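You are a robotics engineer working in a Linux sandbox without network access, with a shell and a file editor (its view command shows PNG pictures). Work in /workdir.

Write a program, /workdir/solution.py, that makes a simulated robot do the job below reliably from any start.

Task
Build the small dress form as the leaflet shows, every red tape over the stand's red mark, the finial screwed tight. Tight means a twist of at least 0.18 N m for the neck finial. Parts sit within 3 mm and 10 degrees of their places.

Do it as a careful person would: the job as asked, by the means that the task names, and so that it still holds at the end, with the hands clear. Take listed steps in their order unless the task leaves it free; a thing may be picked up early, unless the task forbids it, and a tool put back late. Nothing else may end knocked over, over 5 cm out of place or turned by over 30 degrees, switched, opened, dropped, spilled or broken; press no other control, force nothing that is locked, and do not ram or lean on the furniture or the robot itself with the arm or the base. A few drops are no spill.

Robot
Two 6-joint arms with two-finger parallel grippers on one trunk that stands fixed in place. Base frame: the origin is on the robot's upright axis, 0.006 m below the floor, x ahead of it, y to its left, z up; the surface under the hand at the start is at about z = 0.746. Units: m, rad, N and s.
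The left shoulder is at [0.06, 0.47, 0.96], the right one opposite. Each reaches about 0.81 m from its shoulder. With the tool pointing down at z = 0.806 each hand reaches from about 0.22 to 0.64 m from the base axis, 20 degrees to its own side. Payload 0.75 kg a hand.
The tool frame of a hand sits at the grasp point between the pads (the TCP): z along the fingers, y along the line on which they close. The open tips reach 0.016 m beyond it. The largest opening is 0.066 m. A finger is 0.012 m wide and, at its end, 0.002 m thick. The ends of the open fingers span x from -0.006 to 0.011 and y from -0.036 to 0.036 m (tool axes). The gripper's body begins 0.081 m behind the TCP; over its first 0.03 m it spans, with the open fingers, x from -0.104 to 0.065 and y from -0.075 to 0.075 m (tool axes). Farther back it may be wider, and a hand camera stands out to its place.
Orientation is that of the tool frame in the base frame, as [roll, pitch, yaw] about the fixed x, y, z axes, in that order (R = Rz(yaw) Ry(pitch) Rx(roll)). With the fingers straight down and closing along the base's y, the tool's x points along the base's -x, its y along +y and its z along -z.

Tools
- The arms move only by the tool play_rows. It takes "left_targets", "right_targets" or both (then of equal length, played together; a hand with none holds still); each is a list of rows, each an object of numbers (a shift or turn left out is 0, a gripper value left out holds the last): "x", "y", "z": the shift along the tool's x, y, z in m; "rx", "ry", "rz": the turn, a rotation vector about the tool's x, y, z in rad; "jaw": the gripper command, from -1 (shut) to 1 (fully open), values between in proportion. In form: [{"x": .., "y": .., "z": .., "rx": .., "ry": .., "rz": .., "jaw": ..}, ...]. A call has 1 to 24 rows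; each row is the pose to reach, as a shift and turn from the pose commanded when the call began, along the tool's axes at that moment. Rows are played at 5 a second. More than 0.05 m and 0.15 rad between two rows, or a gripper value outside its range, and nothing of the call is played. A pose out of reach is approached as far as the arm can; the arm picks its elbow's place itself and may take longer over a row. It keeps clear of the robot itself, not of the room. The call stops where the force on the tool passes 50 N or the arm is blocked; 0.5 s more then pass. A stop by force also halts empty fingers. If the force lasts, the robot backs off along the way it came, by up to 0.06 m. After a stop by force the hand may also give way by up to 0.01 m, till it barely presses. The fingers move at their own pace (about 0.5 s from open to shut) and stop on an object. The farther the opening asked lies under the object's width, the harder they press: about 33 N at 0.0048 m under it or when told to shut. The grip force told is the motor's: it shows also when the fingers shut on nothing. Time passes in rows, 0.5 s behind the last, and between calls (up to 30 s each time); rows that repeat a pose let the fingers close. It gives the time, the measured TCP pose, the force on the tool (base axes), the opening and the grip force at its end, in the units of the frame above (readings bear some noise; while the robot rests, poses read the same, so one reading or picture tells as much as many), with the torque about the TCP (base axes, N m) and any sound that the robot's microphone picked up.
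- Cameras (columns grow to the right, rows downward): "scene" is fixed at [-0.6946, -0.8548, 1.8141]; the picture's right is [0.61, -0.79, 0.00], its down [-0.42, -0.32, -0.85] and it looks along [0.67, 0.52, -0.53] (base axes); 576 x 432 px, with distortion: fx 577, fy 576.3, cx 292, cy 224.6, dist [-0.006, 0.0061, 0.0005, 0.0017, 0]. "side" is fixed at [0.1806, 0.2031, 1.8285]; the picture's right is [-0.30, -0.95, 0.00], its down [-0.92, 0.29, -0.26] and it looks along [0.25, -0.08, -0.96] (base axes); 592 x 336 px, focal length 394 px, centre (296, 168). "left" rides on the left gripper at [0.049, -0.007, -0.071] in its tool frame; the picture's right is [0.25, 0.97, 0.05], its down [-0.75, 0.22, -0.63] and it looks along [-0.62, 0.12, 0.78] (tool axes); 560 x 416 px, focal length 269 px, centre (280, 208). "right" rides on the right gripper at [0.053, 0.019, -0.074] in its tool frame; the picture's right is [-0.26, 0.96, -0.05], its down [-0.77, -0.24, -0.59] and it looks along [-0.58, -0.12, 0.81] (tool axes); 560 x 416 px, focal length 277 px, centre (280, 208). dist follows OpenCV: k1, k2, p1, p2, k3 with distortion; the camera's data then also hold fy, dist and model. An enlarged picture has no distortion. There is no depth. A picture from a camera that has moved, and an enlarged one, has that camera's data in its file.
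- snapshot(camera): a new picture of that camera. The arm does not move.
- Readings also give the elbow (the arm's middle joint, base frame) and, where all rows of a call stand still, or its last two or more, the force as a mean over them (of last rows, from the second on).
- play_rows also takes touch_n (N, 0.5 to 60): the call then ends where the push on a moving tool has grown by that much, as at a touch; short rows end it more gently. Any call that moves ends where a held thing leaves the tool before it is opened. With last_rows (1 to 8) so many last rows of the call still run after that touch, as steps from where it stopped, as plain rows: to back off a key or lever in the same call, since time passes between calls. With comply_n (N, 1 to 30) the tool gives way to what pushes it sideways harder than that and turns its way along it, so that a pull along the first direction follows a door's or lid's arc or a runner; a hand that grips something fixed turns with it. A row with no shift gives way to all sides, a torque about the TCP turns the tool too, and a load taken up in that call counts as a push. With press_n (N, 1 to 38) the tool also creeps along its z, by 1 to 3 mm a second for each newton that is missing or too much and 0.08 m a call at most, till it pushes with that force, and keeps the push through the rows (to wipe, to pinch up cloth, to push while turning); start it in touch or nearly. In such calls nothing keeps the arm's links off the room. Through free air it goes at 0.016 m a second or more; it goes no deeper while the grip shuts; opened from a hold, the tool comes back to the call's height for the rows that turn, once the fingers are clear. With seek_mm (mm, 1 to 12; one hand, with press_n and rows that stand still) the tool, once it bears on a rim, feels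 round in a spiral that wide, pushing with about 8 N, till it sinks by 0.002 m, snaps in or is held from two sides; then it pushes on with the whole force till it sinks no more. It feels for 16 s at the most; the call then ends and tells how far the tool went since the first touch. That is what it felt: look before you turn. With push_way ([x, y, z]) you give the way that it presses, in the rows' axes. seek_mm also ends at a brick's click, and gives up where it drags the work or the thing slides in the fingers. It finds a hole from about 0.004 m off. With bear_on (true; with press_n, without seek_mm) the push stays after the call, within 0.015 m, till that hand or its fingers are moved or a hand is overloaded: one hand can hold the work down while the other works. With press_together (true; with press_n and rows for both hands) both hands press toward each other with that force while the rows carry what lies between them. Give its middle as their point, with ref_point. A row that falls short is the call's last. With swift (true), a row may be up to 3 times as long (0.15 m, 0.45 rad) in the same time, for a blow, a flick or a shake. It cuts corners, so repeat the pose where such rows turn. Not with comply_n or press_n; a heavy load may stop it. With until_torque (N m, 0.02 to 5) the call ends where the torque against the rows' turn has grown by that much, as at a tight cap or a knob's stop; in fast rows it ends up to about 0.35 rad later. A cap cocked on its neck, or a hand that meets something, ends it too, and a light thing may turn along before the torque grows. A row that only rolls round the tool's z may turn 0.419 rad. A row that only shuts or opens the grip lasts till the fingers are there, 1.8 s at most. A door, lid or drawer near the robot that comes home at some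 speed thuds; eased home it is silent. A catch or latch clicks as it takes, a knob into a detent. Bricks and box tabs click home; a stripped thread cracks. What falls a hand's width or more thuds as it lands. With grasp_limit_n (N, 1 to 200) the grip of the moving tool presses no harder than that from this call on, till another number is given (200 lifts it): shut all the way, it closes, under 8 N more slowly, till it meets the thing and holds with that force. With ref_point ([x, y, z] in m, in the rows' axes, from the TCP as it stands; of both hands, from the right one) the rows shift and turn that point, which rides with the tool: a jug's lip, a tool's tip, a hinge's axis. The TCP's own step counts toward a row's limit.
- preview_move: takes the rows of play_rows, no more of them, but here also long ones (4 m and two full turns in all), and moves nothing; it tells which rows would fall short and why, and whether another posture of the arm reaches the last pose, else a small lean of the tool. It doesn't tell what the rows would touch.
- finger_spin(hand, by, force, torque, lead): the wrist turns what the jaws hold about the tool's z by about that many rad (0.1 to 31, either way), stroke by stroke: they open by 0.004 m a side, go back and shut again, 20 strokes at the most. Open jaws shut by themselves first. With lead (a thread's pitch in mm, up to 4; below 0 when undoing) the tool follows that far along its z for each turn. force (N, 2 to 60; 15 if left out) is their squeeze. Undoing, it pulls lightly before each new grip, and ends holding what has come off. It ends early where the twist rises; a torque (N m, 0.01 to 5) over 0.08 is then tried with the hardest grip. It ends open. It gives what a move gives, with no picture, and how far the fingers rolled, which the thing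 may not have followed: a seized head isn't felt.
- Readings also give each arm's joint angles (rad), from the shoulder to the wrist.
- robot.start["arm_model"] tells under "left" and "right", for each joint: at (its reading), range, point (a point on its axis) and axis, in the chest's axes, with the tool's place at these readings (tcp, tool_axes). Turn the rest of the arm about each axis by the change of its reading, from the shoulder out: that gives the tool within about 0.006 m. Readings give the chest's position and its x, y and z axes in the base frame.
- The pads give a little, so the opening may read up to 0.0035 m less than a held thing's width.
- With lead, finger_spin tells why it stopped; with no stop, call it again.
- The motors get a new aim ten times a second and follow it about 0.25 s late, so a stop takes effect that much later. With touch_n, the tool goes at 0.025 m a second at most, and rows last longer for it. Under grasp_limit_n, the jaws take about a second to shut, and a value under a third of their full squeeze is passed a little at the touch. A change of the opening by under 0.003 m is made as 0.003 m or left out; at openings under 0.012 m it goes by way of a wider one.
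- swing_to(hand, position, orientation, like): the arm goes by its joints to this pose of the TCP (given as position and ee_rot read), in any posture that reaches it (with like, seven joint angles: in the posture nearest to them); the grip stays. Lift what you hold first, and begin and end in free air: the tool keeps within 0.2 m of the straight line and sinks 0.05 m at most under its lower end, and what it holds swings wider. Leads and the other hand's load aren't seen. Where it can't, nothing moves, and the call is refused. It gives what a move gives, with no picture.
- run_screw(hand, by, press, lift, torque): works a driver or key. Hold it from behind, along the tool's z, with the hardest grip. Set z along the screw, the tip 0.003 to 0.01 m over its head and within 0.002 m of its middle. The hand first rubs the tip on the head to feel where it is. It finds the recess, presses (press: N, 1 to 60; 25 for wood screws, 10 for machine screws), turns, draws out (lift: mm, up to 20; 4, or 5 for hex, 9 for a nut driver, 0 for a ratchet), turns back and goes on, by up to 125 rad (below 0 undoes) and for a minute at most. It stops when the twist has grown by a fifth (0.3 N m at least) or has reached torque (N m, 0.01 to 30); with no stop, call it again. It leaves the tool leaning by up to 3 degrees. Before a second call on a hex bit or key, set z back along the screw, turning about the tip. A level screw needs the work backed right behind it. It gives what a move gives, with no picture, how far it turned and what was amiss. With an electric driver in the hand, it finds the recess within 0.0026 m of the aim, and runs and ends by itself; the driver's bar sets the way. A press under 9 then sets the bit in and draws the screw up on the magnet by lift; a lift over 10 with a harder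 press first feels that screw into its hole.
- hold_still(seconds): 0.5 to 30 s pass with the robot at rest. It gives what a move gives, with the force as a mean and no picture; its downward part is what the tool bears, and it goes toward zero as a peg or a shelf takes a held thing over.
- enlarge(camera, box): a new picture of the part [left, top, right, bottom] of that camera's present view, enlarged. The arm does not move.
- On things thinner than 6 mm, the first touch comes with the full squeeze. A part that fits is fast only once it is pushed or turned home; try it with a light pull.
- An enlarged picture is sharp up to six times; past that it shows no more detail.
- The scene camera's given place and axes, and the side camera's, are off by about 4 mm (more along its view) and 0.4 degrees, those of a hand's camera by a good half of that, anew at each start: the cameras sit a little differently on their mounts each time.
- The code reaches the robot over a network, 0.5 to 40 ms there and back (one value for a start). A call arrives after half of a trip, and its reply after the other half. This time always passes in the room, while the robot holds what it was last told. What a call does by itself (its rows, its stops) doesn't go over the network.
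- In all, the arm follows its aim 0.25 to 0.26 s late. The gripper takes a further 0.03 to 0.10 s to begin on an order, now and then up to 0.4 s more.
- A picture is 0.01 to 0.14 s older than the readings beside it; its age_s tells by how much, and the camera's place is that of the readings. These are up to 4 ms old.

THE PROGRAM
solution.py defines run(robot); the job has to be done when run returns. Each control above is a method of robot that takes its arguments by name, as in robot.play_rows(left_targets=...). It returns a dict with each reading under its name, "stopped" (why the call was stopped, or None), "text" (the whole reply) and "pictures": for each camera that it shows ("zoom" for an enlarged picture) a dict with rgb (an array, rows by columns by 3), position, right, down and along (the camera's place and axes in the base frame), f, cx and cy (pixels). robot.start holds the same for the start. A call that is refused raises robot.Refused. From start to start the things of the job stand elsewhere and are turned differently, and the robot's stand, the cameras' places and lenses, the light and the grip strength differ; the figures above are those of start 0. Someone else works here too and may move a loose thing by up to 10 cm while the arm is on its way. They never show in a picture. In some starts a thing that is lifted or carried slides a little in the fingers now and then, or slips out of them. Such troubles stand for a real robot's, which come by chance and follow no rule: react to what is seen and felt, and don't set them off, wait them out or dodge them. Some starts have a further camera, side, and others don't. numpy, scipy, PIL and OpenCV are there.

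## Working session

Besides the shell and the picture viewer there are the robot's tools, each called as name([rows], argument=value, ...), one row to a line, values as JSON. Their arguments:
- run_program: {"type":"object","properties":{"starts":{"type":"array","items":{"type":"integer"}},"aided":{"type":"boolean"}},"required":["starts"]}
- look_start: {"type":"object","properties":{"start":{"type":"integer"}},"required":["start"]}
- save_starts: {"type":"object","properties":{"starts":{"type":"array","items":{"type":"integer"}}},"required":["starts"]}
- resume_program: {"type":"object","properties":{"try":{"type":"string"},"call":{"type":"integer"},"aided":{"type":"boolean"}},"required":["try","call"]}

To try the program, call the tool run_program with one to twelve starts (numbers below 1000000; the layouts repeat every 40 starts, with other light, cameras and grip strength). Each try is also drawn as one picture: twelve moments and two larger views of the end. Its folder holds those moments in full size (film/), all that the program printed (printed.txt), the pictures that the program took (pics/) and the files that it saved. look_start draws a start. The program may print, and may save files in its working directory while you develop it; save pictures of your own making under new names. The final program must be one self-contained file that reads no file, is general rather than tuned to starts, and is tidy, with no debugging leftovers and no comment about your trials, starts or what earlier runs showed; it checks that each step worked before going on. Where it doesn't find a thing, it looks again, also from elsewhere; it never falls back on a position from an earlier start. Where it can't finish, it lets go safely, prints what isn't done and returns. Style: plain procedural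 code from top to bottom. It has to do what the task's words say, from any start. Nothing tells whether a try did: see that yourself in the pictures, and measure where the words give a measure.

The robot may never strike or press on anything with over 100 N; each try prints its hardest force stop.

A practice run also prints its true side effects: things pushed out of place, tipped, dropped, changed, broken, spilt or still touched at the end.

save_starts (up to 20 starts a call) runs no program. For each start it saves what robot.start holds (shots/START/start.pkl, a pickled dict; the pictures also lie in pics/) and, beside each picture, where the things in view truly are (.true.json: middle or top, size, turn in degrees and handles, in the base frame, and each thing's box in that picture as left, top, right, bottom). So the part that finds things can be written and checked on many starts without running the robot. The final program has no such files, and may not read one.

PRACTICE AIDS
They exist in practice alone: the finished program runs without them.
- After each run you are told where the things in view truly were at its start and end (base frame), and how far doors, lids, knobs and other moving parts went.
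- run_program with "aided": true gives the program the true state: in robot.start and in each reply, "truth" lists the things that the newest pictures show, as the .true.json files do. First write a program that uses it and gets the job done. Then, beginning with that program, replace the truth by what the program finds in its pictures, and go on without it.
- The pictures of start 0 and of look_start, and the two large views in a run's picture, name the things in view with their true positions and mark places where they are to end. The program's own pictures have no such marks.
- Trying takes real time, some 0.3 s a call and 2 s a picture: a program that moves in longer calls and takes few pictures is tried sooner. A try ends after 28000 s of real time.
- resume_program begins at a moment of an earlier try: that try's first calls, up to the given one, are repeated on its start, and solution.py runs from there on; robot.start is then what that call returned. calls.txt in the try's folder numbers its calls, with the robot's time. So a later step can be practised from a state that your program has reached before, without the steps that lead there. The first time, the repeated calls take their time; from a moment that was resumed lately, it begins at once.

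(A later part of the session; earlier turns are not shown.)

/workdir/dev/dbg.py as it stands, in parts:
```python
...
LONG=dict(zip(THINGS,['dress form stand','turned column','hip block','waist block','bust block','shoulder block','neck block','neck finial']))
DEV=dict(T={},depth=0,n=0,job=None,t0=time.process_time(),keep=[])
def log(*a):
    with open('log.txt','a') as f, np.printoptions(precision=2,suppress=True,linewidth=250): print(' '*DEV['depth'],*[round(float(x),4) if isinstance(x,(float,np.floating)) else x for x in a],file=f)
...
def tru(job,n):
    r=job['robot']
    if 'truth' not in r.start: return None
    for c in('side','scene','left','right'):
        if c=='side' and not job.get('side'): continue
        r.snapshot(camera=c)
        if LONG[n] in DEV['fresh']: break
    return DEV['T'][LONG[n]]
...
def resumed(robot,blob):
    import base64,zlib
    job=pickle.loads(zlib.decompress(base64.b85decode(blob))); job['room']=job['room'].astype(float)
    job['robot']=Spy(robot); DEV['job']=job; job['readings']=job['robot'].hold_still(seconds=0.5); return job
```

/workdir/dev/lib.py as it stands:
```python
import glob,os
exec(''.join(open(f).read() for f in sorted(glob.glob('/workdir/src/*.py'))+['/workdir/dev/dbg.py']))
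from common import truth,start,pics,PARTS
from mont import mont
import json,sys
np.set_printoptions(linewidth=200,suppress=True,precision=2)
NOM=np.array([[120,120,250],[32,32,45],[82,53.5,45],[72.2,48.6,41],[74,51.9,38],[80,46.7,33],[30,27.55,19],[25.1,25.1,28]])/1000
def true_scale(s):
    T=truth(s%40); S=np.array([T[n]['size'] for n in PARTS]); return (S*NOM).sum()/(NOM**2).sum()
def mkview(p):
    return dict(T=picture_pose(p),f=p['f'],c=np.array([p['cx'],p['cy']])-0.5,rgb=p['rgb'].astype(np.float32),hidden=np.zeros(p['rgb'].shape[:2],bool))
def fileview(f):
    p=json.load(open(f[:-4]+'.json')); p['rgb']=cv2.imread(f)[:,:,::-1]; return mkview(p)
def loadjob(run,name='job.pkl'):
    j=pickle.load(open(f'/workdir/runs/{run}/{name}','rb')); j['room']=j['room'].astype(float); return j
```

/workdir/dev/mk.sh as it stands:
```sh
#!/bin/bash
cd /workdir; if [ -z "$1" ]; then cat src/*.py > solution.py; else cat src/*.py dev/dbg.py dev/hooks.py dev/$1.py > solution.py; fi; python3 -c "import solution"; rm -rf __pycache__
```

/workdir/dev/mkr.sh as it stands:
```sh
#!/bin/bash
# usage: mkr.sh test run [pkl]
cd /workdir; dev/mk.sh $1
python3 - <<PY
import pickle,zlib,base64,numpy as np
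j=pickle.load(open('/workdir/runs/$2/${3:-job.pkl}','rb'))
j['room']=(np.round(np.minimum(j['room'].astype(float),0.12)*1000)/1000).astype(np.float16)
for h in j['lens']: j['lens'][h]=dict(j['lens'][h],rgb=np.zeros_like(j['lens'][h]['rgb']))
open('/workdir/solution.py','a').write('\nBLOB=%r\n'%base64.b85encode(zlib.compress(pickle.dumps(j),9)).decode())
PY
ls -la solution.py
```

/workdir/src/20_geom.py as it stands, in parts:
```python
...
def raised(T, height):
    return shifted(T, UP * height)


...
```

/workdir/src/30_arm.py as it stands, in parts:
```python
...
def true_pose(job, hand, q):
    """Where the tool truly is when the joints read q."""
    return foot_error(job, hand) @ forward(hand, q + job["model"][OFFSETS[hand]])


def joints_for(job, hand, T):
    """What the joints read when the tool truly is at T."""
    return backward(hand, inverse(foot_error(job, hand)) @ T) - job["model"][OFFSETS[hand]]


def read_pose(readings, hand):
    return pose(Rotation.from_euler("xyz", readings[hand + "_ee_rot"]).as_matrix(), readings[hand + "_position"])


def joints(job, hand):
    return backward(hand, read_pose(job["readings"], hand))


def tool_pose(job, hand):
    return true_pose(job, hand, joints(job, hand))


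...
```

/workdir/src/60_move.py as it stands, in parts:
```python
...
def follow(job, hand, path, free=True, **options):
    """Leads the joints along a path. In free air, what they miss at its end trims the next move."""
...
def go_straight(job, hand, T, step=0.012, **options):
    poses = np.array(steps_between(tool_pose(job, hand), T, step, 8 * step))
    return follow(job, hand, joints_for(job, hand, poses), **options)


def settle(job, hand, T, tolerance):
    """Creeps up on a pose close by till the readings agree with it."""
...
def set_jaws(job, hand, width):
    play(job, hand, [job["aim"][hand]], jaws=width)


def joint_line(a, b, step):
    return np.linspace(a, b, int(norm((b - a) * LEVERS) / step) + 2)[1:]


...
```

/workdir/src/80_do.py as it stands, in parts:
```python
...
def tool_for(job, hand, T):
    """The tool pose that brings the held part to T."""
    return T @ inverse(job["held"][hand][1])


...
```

```bash
cd /workdir && cut -c1-300 runs/023_start6/log.txt
```

```text
 start [ 0.11 -1.01  6.77] q6 -170.5 F [1.6, -0.7, 0.4] T [-0.05, 0.01, 0.01] open 0.0655 0.0 fin -154.0 stand 61.0 0 [0.998, 1.027]
 swung [-1.68  0.09  7.47] q6 -170.5 F [-5.7, 3.2, -2.5] T [-0.08, -0.07, -0.05] open 0.0655 0.0 fin -154.0 stand 61.0 0 [0.998, 1.027]
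 settled [0.01 0.06 1.07] q6 143.1 F [5.8, -3.4, 1.4] T [0.02, 0.09, -0.03] open 0.0655 0.1 fin -154.0 stand 61.0 0 [0.998, 1.027]
 shut [-0.01  0.27  1.14] q6 143.2 F [6.2, -4.8, 1.5] T [0.17, 0.03, 0.02] open 0.0248 33.1 fin -154.0 stand 61.0 0 [0.998, 1.027]
 pressed [0.19 0.16 0.87] q6 143.5 F [-1.5, 0.1, 19.5] T [0.12, 0.19, -0.03] open 0.0248 33.0 fin -154.0 stand 61.0 0 [0.998, 1.027]
 turn 86 [1.49 0.24 0.43] q6 86.4 F [2.9, -0.9, 19.7] T [0.06, 0.16, 0.01] open 0.0248 33.2 fin 149.0 stand 61.0 0 [0.998, 1.027]
 turn 29 [ 1.79 -0.88  0.11] q6 29.1 F [2.8, 0.0, 12.2] T [0.05, -0.04, 0.01] open 0.0248 32.9 fin 93.0 stand 61.0 0 [0.998, 1.027]
 turn 11 [ 1.58 -1.07 -0.01] q6 11.9 F [3.5, -2.5, 12.0] T [-0.14, -0.2, 0.07] open 0.0248 33.0 fin 76.0 stand 61.0 0 [0.998, 1.027]
 turn 0 [ 1.38 -1.27 -0.12] q6 0.7 F [4.3, -5.3, 11.5] T [-0.04, -0.1, 0.09] open 0.0248 32.6 fin 65.0 stand 61.0 0 [0.998, 1.027]
 turn -3 [ 1.28 -1.26 -0.14] q6 -2.8 F [1.7, -2.9, 11.4] T [-0.03, -0.21, 0.1] open 0.0248 33.4 fin 62.0 stand 61.0 0 [0.998, 1.027]
 turn -7 [ 1.1  -1.29 -0.28] q6 -6.3 F [1.8, -2.0, 10.8] T [-0.04, -0.21, 0.06] open 0.0248 32.9 fin 59.0 stand 61.0 0 [0.998, 1.027]
 turn -10 [ 1.   -1.28 -0.4 ] q6 -9.4 F [3.2, -3.3, 11.8] T [0.11, -0.09, 0.16] open 0.0248 33.2 fin 57.0 stand 61.0 0 [0.998, 1.027]
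 turn -14 [ 0.89 -1.38 -0.41] q6 -12.9 F [2.5, -3.0, 10.3] T [0.02, -0.1, 0.11] open 0.0248 33.4 fin 53.0 stand 61.0 0 [0.998, 1.027]
 turn -17 [ 0.89 -1.27 -0.52] q6 -16.2 F [1.5, -1.7, 10.0] T [0.02, -0.08, 0.14] open 0.0248 33.0 fin 51.0 stand 61.0 0 [0.998, 1.027]
 turn -21 [ 0.69 -1.16 -0.94] q6 -20.0 F [2.9, -1.4, 11.7] T [0.01, -0.06, 0.14] open 0.0246 32.6 fin 50.0 stand 61.0 0 [0.998, 1.027]
 turn -24 [ 0.49 -0.87 -1.62] q6 -23.5 F [2.8, -3.5, 15.2] T [0.0, 0.04, 0.03] open 0.0246 32.6 fin 50.0 stand 61.0 0 [0.998, 1.027]
 turn -28 [ 0.48 -0.86 -1.73] q6 -26.6 F [3.0, -3.7, 11.8] T [0.02, -0.12, 0.17] open 0.0244 33.0 fin 47.0 stand 61.0 0 [0.998, 1.027]
 turn -31 [ 0.48 -0.86 -1.83] q6 -29.8 F [2.4, -3.1, 12.3] T [-0.06, 0.05, 0.15] open 0.0244 33.2 fin 45.0 stand 61.0 0 [0.998, 1.027]
 turn -34 [ 0.39 -0.76 -1.83] q6 -33.0 F [0.3, -2.6, 10.1] T [-0.07, 0.05, 0.2] open 0.0244 32.6 fin 42.0 stand 61.0 0 [0.998, 1.027]
 turn -38 [ 0.39 -0.66 -2.02] q6 -36.3 F [2.2, -1.8, 11.0] T [-0.07, 0.06, 0.17] open 0.0244 33.2 fin 40.0 stand 61.0 0 [0.998, 1.027]
 turn -41 [ 0.29 -0.57 -2.11] q6 -39.9 F [2.4, -2.5, 11.4] T [0.0, 0.06, 0.23] open 0.0244 33.4 fin 38.0 stand 61.0 0 [0.998, 1.027]
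 turn -45 [ 0.39 -0.16 -2.22] q6 -43.6 F [1.7, -1.9, 10.3] T [-0.02, -0.06, 0.25] open 0.0246 32.6 fin 36.0 stand 61.0 0 [0.998, 1.027]
 turn -48 [ 0.38  0.05 -2.52] q6 -46.6 F [0.9, -1.0, 10.8] T [-0.1, 0.07, 0.26] open 0.0246 33.0 fin 35.0 stand 61.0 0 [0.998, 1.027]
 turn -52 [ 0.48  0.05 -2.62] q6 -49.9 F [-0.3, -1.2, 11.0] T [-0.1, 0.02, 0.31] open 0.0246 33.1 fin 33.0 stand 61.0 0 [0.998, 1.027]
 turn -55 [ 0.4  -0.07 -2.68] q6 -53.5 F [1.7, -0.7, 10.1] T [-0.08, -0.07, 0.23] open 0.0246 32.9 fin 31.0 stand 61.0 0 [0.998, 1.027]
 turn -58 [ 0.47  0.16 -2.85] q6 -57.4 F [0.3, -1.7, 9.7] T [-0.02, 0.05, 0.31] open 0.0246 32.6 fin 30.0 stand 61.0 0 [0.998, 1.027]
 turn -62 [ 0.49  0.46 -2.81] q6 -60.4 F [-0.5, -0.1, 9.2] T [-0.11, -0.03, 0.33] open 0.0248 33.0 fin 30.0 stand 61.0 0 [0.998, 1.027]
 turn -65 [ 0.68  0.76 -2.81] q6 -63.5 F [0.7, 0.1, 11.4] T [-0.01, 0.15, 0.3] open 0.0248 32.8 fin 29.0 stand 61.0 0 [0.998, 1.027]
 turn -69 [ 0.69  1.95 -3.25] q6 -67.8 F [3.2, 1.0, 9.4] T [0.06, 0.12, 0.07] open 0.0246 32.6 fin 28.0 stand 61.0 0 [0.998, 1.027]
 turn -72 [ 1.29  2.86 -3.83] q6 -71.4 F [3.7, 2.3, 8.2] T [0.02, 0.1, 0.08] open 0.0239 33.2 fin 28.0 stand 61.0 0 [0.998, 1.027]
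 turn -76 [ 1.49  3.17 -3.92] q6 -74.4 F [3.4, 0.2, 9.2] T [0.03, 0.13, 0.2] open 0.0237 33.5 fin 28.0 stand 60.0 0 [0.998, 1.027]
 turn -79 [ 1.79  3.16 -4.2 ] q6 -78.3 F [3.6, 1.8, 10.0] T [-0.04, -0.13, 0.12] open 0.0237 32.9 fin 27.0 stand 60.0 0 [0.998, 1.027]
 turn -83 [ 1.59  2.86 -4.22] q6 -81.6 F [3.3, 0.5, 9.6] T [0.09, -0.05, 0.1] open 0.0237 33.0 fin 24.0 stand 60.0 0 [0.998, 1.027]
 turn -86 [ 1.69  2.66 -4.22] q6 -84.7 F [4.7, -0.1, 9.6] T [0.09, 0.07, 0.15] open 0.0235 33.0 fin 21.0 stand 59.0 0 [0.998, 1.027]
 turn -89 [ 1.58  2.37 -4.35] q6 -88.3 F [3.3, 0.2, 7.4] T [0.0, -0.12, 0.19] open 0.0235 32.9 fin 17.0 stand 59.0 0 [0.998, 1.027]
```

```bash
cd /workdir && cat > dev/t9.py <<'EOF'
def state(job,h,msg):
    tz=[job['robot'].hold_still(seconds=0.5)[h+'_torque'][2] for _ in range(3)]
    r=job['readings']; f=tru(job,'finial'); s=DEV['T'][LONG['stand']]; log(msg,(tool_pose(job,h)[:3,3]-tool_for(job,h,job['goal'])[:3,3])*1000,'q6 %.1f'%np.degrees(joints(job,h)[5]),'Fz',r[h+'_ft_force'][2],'T',r[h+'_torque'][2],tz,'open',r[h+'_opening'],'fin',f['yaw'],'stand',s['yaw'],'neck',DEV['T'][LONG['neck']]['yaw'])
def run(robot):
    job=resumed(robot,BLOB); h='left'; g=job['goal']; R=job['robot']
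    try:
        job['aim'][h]=raised(read_pose(job['readings'],h),0.006); aim=job['aim'][h]
        job['readings']=R.swing_to(hand=h,position=aim[:3,3].tolist(),orientation=Rotation.from_matrix(aim[:3,:3]).as_euler('xyz').tolist(),like=np.insert(joints(job,h),2,0).tolist())
        for steps in ([1.0,1.0,0.2,0.2],[0.08]*8,[0.08]*8,[0.08]*8,[0.08]*8):
            q=joints_for(job,h,tool_for(job,h,raised(g,0.004))); q[5]=0.5
            follow(job,h,joint_line(joints(job,h),q,0.02)); settle(job,h,true_pose(job,h,q),0.001); set_jaws(job,h,0); state(job,h,'shut')
            q=joints_for(job,h,tool_for(job,h,raised(g,-0.002))); q[5]=0.5
            follow(job,h,[q],free=False)
            for d in steps:
                q[5]-=d; follow(job,h,[q],free=False); state(job,h,'turn %.1f'%np.degrees(q[5]))
            go_straight(job,h,tool_pose(job,h),free=False); set_jaws(job,h,0.045)
    except Exception: log(traceback.format_exc())
EOF
dev/mkr.sh t9 019_start6
```

```text
-rw-r--r-- 1 agent agent 304460 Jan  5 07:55 solution.py
```

resume_program(try="020_start6", call=381, aided=true)

```text
start 6: the program ran to its end; ended at 899 s after 234 calls; force stops 0; side effects: the hand isn't clear of df neck; picture: runs/024_start6/film.png
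truly, at the start (base frame, m): dress form stand middle [0.384, 0.273, 0.877], turned 62.0 degrees; turned column middle [0.563, 0.416, 0.77], turned 63.0 degrees; hip block middle [0.361, 0.005, 0.77], turned -8.0 degrees; waist block middle [0.389, 0.462, 0.768], turned -17.0 degrees; bust block middle [0.512, 0.182, 0.767], turned 57.0 degrees; shoulder block middle [0.484, 0.466, 0.764], turned -157.0 degrees; neck block middle [0.33, -0.151, 0.757], turned 122.0 degrees; neck finial middle [0.293, 0.122, 0.762], turned -2.0 degrees; grey thread cone middle [0.36, 0.64, 0.809], turned 29.0 degrees; dress form leaflet middle [0.709, 0.472, 0.89], turned -95.0 degrees; floss box middle [0.238, -0.328, 0.756], turned -22.0 degrees; needle box middle [0.406, -0.372, 0.754], turned 53.0 degrees
truly, at the end (base frame, m): dress form stand middle [0.406, 0.263, 0.877], turned 54.0 degrees; turned column middle [0.406, 0.262, 0.791], turned 126.0 degrees; hip block middle [0.404, 0.264, 0.838], turned 52.0 degrees; waist block middle [0.405, 0.263, 0.883], turned 52.0 degrees; bust block middle [0.408, 0.261, 0.924], turned 52.0 degrees; shoulder block middle [0.406, 0.262, 0.961], turned 52.0 degrees; neck block middle [0.406, 0.263, 0.988], turned 51.0 degrees; neck finial middle [0.406, 0.263, 1.012], turned 18.0 degrees; pink mailer left wall top middle [0.311, -0.502, 0.748], turned to 0.0 degrees (shut 90.0, open 0.0); pink mailer left outer wall middle [0.307, -0.54, 0.748], turned to -0.0 degrees (shut 90.0, open 0.0); pink mailer left front ear middle [0.215, -0.543, 0.748], turned to -0.0 degrees (shut 90.0, open 0.0); pink mailer left inner wall middle [0.314, -0.465, 0.748], turned to 0.0 degrees (shut 90.0, open 0.0); dress form leaflet middle [0.709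, 0.472, 0.89], turned -95.0 degrees; grey thread cone middle [0.36, 0.64, 0.809], turned 29.0 degrees; pink mailer left back ear middle [0.398, -0.56, 0.748], turned to 0.0 degrees (shut 90.0, open 0.0); pink mailer front wall middle [0.202, -0.663, 0.748], turned to 0.0 degrees (shut 90.0, open 0.0)
truly, parts that move: pink mailer left wall top turns from 90 (shut) to 0 (open) degrees: 0 at the start, 0 to 0 on the way, 0 at the end; pink mailer left outer wall turns from 90 (shut) to 0 (open) degrees: -0 at the start, -0 to -0 on the way, -0 at the end; pink mailer left front ear turns from 90 (shut) to 0 (open) degrees: -0 at the start, -0 to -0 on the way, -0 at the end; pink mailer left inner wall turns from 90 (shut) to 0 (open) degrees: 0 at the start, 0 to 0 on the way, 0 at the end; pink mailer left back ear turns from 90 (shut) to 0 (open) degrees: 0 at the start, 0 to 0 on the way, 0 at the end; pink mailer front wall turns from 90 (shut) to 0 (open) degrees: 0 at the start, 0 to 0 on the way, 0 at the end
```

```bash
cd /workdir && cut -c1-300 runs/024_start6/log.txt
```

```text
 shut [-0.86 -0.57  4.78] q6 29.1 Fz 0.2 T -0.01 [0.02, 0.01, 0.02] open 0.0246 fin -154.0 stand 61.0 neck 61.0
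 turn -28.6 [0.19 0.15 4.38] q6 -28.2 Fz 17.0 T -0.01 [0.04, -0.01, -0.01] open 0.0246 fin 150.0 stand 61.0 neck 61.0
 turn -85.9 [1.07 0.47 3.77] q6 -85.5 Fz 9.5 T 0.05 [0.03, 0.02, 0.03] open 0.0246 fin 93.0 stand 61.0 neck 61.0
 turn -97.4 [1.2  0.25 3.61] q6 -96.9 Fz 11.6 T 0.07 [0.04, 0.05, 0.03] open 0.0246 fin 82.0 stand 61.0 neck 61.0
 turn -108.9 [1.2  0.14 3.42] q6 -108.5 Fz 10.1 T 0.1 [0.03, -0.02, 0.0] open 0.0246 fin 70.0 stand 61.0 neck 60.0
 shut [ 0.4  -0.83  3.91] q6 28.6 Fz 0.1 T 0.0 [-0.03, -0.03, 0.0] open 0.0244 fin 70.0 stand 61.0 neck 60.0
 turn 24.1 [ 0.71 -0.86  3.59] q6 24.8 Fz 15.1 T 0.09 [0.06, 0.04, 0.03] open 0.0244 fin 66.0 stand 61.0 neck 60.0
 turn 19.5 [ 0.72 -0.97  3.5 ] q6 20.0 Fz 13.8 T 0.08 [0.04, 0.04, 0.04] open 0.0244 fin 62.0 stand 61.0 neck 60.0
 turn 14.9 [ 0.72 -0.97  3.5 ] q6 15.5 Fz 9.9 T 0.11 [0.07, 0.07, 0.08] open 0.0244 fin 57.0 stand 61.0 neck 60.0
 turn 10.3 [ 0.81 -0.86  3.39] q6 10.9 Fz 11.0 T 0.13 [0.09, 0.05, 0.08] open 0.0244 fin 53.0 stand 61.0 neck 60.0
 turn 5.7 [ 1.01 -0.86  3.28] q6 6.4 Fz 12.9 T 0.13 [0.12, 0.08, 0.08] open 0.0244 fin 49.0 stand 61.0 neck 60.0
 turn 1.1 [ 1.1  -0.86  3.27] q6 2.2 Fz 10.0 T 0.17 [0.14, 0.11, 0.1] open 0.0244 fin 45.0 stand 61.0 neck 60.0
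 turn -3.4 [ 1.09 -0.85  3.17] q6 -2.5 Fz 8.4 T 0.19 [0.17, 0.1, 0.11] open 0.0244 fin 40.0 stand 61.0 neck 59.0
 turn -8.0 [ 1.19 -0.85  3.16] q6 -7.0 Fz 8.7 T 0.23 [0.21, 0.19, 0.13] open 0.0244 fin 36.0 stand 61.0 neck 59.0
 shut [ 0.11 -0.74  3.03] q6 28.6 Fz 0.4 T -0.08 [-0.03, 0.0, -0.04] open 0.0244 fin 36.0 stand 61.0 neck 59.0
 turn 24.1 [ 0.6  -0.55  2.76] q6 25.3 Fz 7.9 T 0.23 [0.23, 0.2, 0.18] open 0.0244 fin 35.0 stand 61.0 neck 59.0
 turn 19.5 [ 0.6  -0.55  2.67] q6 21.1 Fz 8.5 T 0.3 [0.26, 0.19, 0.19] open 0.0244 fin 31.0 stand 61.0 neck 59.0
 turn 14.9 [ 0.6  -0.35  2.48] q6 16.6 Fz 6.5 T 0.29 [0.27, 0.22, 0.25] open 0.0246 fin 29.0 stand 60.0 neck 59.0
 turn 10.3 [ 0.7  -0.25  2.38] q6 11.9 Fz 7.0 T 0.35 [0.28, 0.25, 0.24] open 0.0246 fin 27.0 stand 60.0 neck 58.0
 turn 5.7 [0.9  0.06 2.38] q6 7.3 Fz 7.8 T 0.32 [0.28, 0.25, 0.24] open 0.0246 fin 24.0 stand 59.0 neck 57.0
 turn 1.1 [1.09 0.36 2.39] q6 2.7 Fz 9.0 T 0.26 [0.22, 0.19, 0.2] open 0.0246 fin 23.0 stand 58.0 neck 56.0
 turn -3.4 [0.7  0.97 2.39] q6 -2.8 Fz 5.1 T 0.08 [0.08, 0.04, 0.03] open 0.0246 fin 22.0 stand 57.0 neck 55.0
 turn -8.0 [1.49 1.07 2.21] q6 -7.1 Fz 9.6 T 0.14 [0.12, 0.12, 0.09] open 0.0242 fin 21.0 stand 56.0 neck 54.0
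 shut [-0.27 -1.06  3.86] q6 29.1 Fz 0.2 T 0.04 [0.03, 0.05, 0.06] open 0.0239 fin 21.0 stand 56.0 neck 54.0
 turn 24.1 [1.39 0.06 3.48] q6 25.2 Fz 14.3 T 0.21 [0.18, 0.15, 0.12] open 0.0237 fin 18.0 stand 54.0 neck 52.0
 turn 19.5 [1.19 0.87 3.1 ] q6 20.3 Fz 11.0 T 0.05 [0.12, 0.08, 0.07] open 0.023 fin 18.0 stand 53.0 neck 51.0
 turn 14.9 [1.3  1.26 2.93] q6 16.1 Fz 14.4 T 0.15 [0.13, 0.13, 0.09] open 0.0228 fin 17.0 stand 52.0 neck 50.0
 ODD 155 play_rows {'stopped': 'stopped in row 2 (left hand): the held thing left the tool; the commanded pose is now the measured one', 'stopped in row 2 (left hand)': 'the held thing left the tool; the commanded pose is now the measured one'}
 turn 10.3 [ 0.7  -0.46  0.18] q6 10.9 Fz 2.5 T 0.01 [0.0, 0.01, 0.01] open 0.0 fin 18.0 stand 54.0 neck 51.0
 turn 5.7 [-0.1  -0.54 -0.96] q6 6.3 Fz -0.8 T 0.0 [0.02, 0.0, -0.01] open 0.0 fin 18.0 stand 54.0 neck 51.0
 turn 1.1 [ 0.1  -0.24 -0.94] q6 1.6 Fz -2.8 T -0.02 [0.0, 0.03, 0.03] open 0.0 fin 18.0 stand 54.0 neck 51.0
 turn -3.4 [-0.1  -0.54 -0.96] q6 -3.0 Fz -1.6 T 0.01 [0.01, 0.05, 0.0] open 0.0 fin 18.0 stand 54.0 neck 51.0
 turn -8.0 [-0.6  -0.23 -0.77] q6 -7.5 Fz -2.0 T 0.01 [0.0, 0.03, 0.04] open 0.0 fin 18.0 stand 54.0 neck 51.0
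 shut [-0.59  0.06  3.65] q6 28.5 Fz 1.5 T 0.0 [-0.02, 0.01, 0.01] open 0.0 fin 18.0 stand 54.0 neck 51.0
 turn 24.1 [ 0.91 -0.25  1.19] q6 24.3 Fz 1.3 T 0.02 [0.01, 0.0, 0.02] open 0.0 fin 18.0 stand 54.0 neck 51.0
 turn 19.5 [ 0.71 -0.05 -0.81] q6 19.9 Fz 1.4 T 0.05 [-0.04, 0.02, 0.01] open 0.0 fin 18.0 stand 54.0 neck 51.0
 turn 14.9 [-0.49 -0.04 -1.15] q6 15.3 Fz 0.1 T 0.0 [0.03, 0.02, 0.03] open 0.0 fin 18.0 stand 54.0 neck 51.0
 turn 10.3 [-0.4  -0.14 -1.15] q6 10.6 Fz 1.1 T 0.0 [0.03, 0.03, 0.01] open 0.0 fin 18.0 stand 54.0 neck 51.0
 turn 5.7 [-0.29 -0.14 -1.14] q6 6.1 Fz 1.1 T 0.02 [0.02, 0.04, 0.01] open 0.0 fin 18.0 stand 54.0 neck 51.0
 turn 1.1 [-0.39 -0.14 -1.14] q6 1.4 Fz 0.0 T 0.04 [0.04, 0.01, 0.02] open 0.0 fin 18.0 stand 54.0 neck 51.0
 turn -3.4 [-0.8   0.07 -1.16] q6 -3.2 Fz -1.1 T 0.04 [-0.01, -0.04, 0.02] open 0.0 fin 18.0 stand 54.0 neck 51.0
 turn -8.0 [-0.19  0.36 -1.12] q6 -7.7 Fz -0.5 T 0.01 [0.02, 0.0, 0.0] open 0.0 fin 18.0 stand 54.0 neck 51.0
```

```bash
cd /workdir && ls runs/019_start6/pics | grep png | tail -22 | tr '\n' ' '; cat dev/mont.py | head -20; cat dev/offline.py dev/sim.py
```

```text
321_zoom.png 324_zoom.png 327_zoom.png 331_zoom.png 335_side.png 336_side.png 343_side.png 347_zoom.png 352_zoom.png 355_zoom.png 359_zoom.png 362_zoom.png 366_side.png 367_side.png 374_side.png 378_zoom.png 386_zoom.png 389_zoom.png 391_zoom.png 395_zoom.png 399_side.png 400_side.png import sys,cv2,numpy as np,glob
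def mont(files,cols,out,w=None,label=True):
    ims=[cv2.imread(f) if isinstance(f,str) else f for f in files]
    h0,w0=ims[0].shape[:2]
    w=w or w0; h=int(h0*w/w0)
    ims=[cv2.resize(i,(w,h),interpolation=cv2.INTER_AREA if i.shape[1]>w else cv2.INTER_CUBIC) for i in ims]
    if label:
        for i,f in zip(ims,files):
            if isinstance(f,str): cv2.putText(i,f.split('/')[-1][:-4],(3,14),0,0.5,(0,255,255),1)
    while len(ims)%cols: ims.append(np.zeros_like(ims[0]))
    cv2.imwrite(out,np.vstack([np.hstack(ims[i:i+cols]) for i in range(0,len(ims),cols)]))
if __name__=='__main__':
    mont(sys.argv[3:],int(sys.argv[1]),'/workdir/dev/m.png',int(sys.argv[2]))
from lib import *
def fake(s):
    T=truth(s); st=start(s)
    class R: start=st
    job=new_job(R); z=T[PARTS[0]]['foot_top_z'][0]; job['model'][TABLE]=z; job['model'][SCALE]=true_scale(s); job['calibrated']=True
    for n in THINGS: t=T[LONG[n]]; job['places'][n]=pose(rot_z(np.radians(t['yaw'])),t['centre'][:2]+[z])
    if s==21: T['dress form leaflet']=dict(centre=[0.713,0.246,0.88],yaw=-95,size=[.43,.2,.27])
    T={k:dict(dict(yaw=0,size=[.05,.05,.03]),**t) for k,t in T.items()}; t=T.get('dress form leaflet',dict(centre=[.68,.25,0],yaw=-90)); xy=cell_centres(); A=rot_z(np.radians(t['yaw']+90))[:2,:2]; d=(xy-t['centre'][:2])@A; H=CELL*np.arange(MAP_CELLS[2])
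    bare=(d[...,0]>-.475)&(d[...,0]<.125)&(d[...,1]>-.675)&(d[...,1]<.235); solid=(d[...,:1]>.135)|(xy[...,:1]<DECK_FRONT)&(z+H<DECK_TOP)
    for k,t in T.items():
        if k not in PARTS:
            e=abs((xy-t['centre'][:2])@rot_z(np.radians(t['yaw']))[:2,:2])[...,None,:]; w=np.array(t['size'][:2])/2*np.c_[H*0+1,1-H/t['size'][2]*('leaflet' in k)*0.8]+0.01
            m=(e<w).all(-1)&(H<t['size'][2]+.01); solid|=m; bare&=~m[...,0]
    for hand in HANDS: solid |= (norm(xy - SHOULDER[hand][:2]) < 0.065)[..., None] & (z + H < SHOULDER[hand][2] + 0.03)
    job["room"] = (ndimage.distance_transform_edt(~solid) - ndimage.distance_transform_edt(solid) - 0.5 + solid) * CELL
    job["table"] = ndimage.distance_transform_edt(bare & (xy[..., 0] > DECK_FRONT)) * CELL
    return job
def fakes():
    for s in range(40):
        try: j=fake(s)
        except KeyError as e: print(s,'missing',e); continue
        yield s,j
if __name__=='__main__':
    for s,job in fakes():
        o=[]; t=time.time()
        for n in ORDER:
            g=grips(job,n); r=[rod_effort(job,h,n,g).min() for h in HANDS]; p=[table_effort(job,h,n,spins(n,job['places'][n]),g).min() for h in HANDS]
            o.append('%s %s|%s'%(n[:2],'%.1f'%min(p),'%.1f'%min(r))); job['places'][n]=seat(job,n)
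        print(s,job['places']['stand'][:2,3],round(np.degrees(yaw_of(job['places']['stand']))),' '.join(o).replace('inf',' - ').replace('0.','.'))
from offline import *
for s in map(int,sys.argv[1:]):
    job=fake(s); o=[]; t=time.time()
    try:
      for n in ORDER:
        o.append(' '+n[:2]+':')
        for it in range(6):
            c=choose_grip(job,n)
            if c is None:
                m=choose_stand_move(job,n); tw=twist_between(job['places']['stand'],m[2]); o.append('[S%s %dmm %d°]'%(m[0][0],norm(tw[:3])*1000,np.degrees(tw[5]))); job['places']=move_places(job,m[2]); continue
            h,T=c; g=inverse(job['places'].pop(n))@T; job['held'][h]=(n,inverse(g)); sk=round(np.degrees(np.arcsin(min(abs(g[:2,1]))))) if n not in ROUND else 0
            o.append('%s%d%s'%(h[0].upper(),round(np.degrees(np.arctan2(-g[2,2],-g[2,0]))),'s%d'%sk if sk else ''))
            if rod_effort(job,h,n,g[None]).min()<np.inf: job['held'][h]=None; job['mounted'].append(n); job['places'][n]=seat(job,n); break
            job['places'][n]=choose_stopover(job,h); job['held'][h]=None
        else: raise Exception('loop')
    except Exception as e: o.append(' FAIL '+repr(e)[:40])
    print(s,'%ds'%(time.time()-t),''.join(o),flush=True)
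```

View /workdir/runs/019_start6/fits0.jpg

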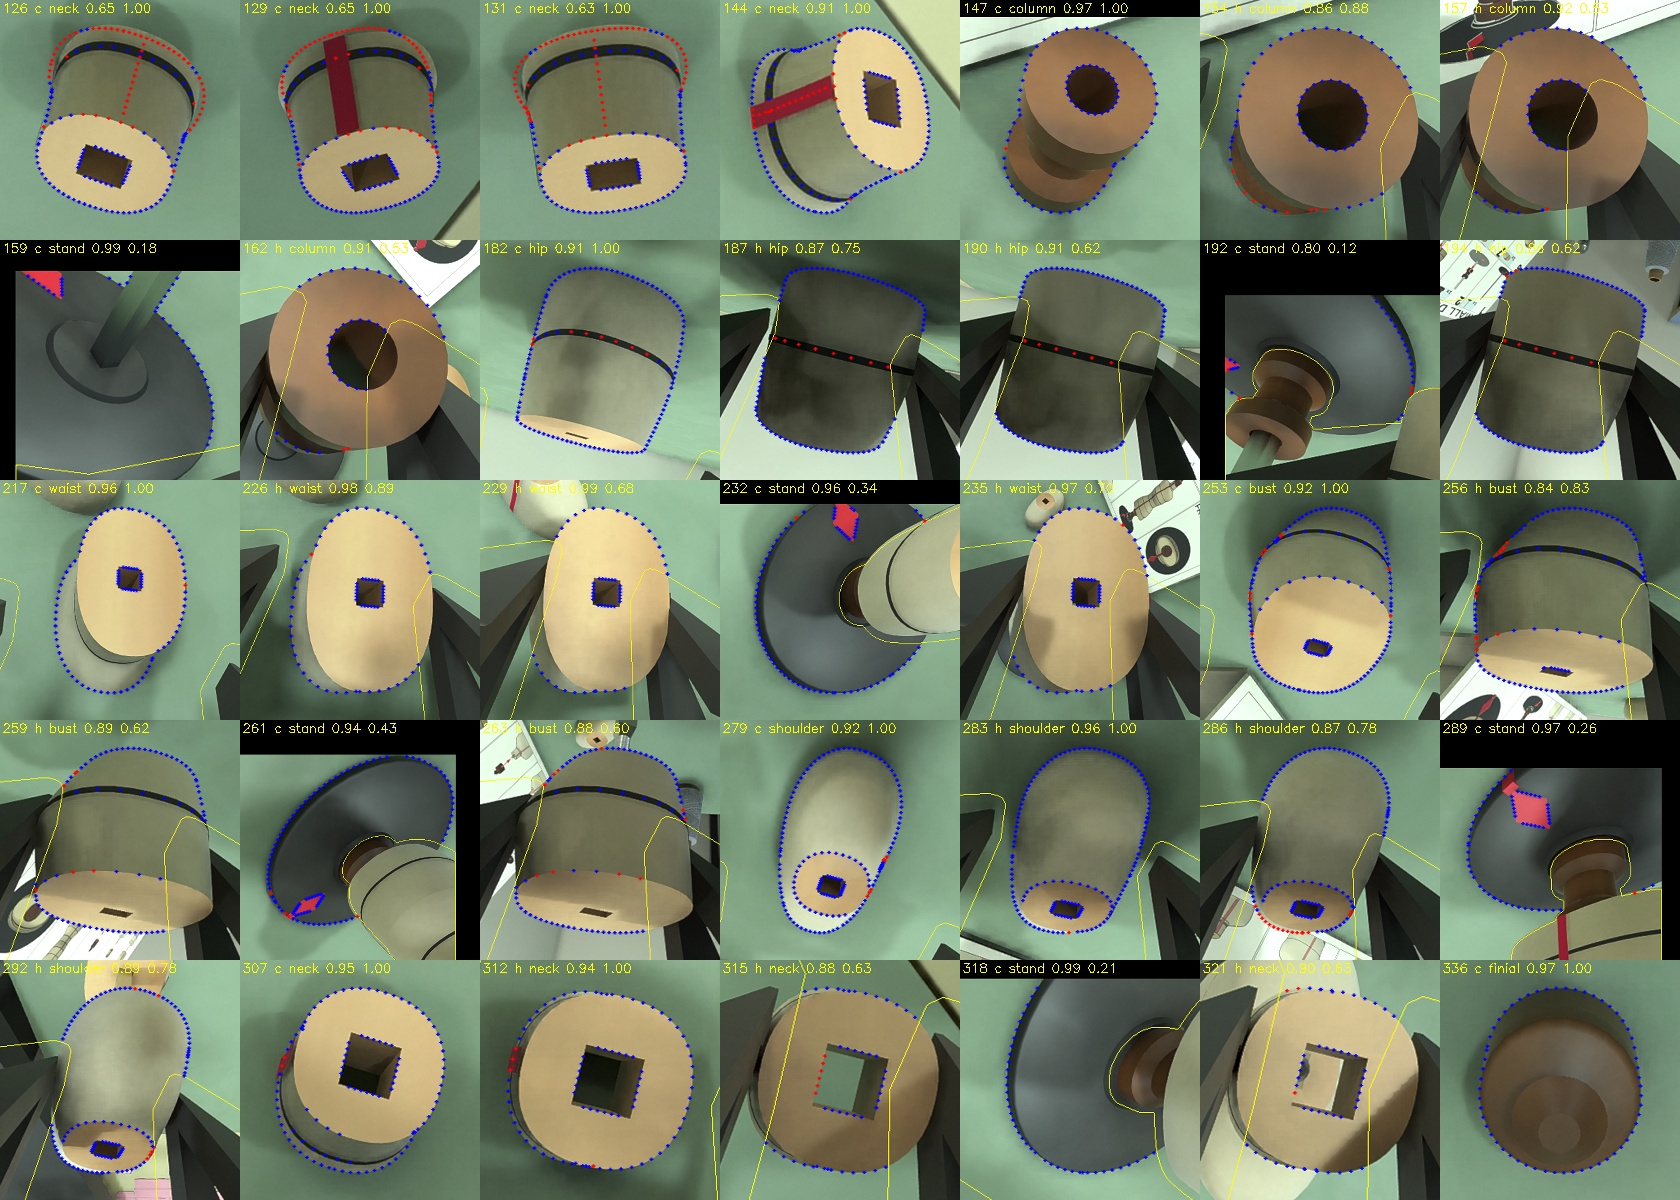

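```bash
cd /workdir && python3 dev/mont.py 2 450 runs/019_start6/pics/395_zoom.png runs/019_start6/pics/362_zoom.png
```

```text
(no output)
```

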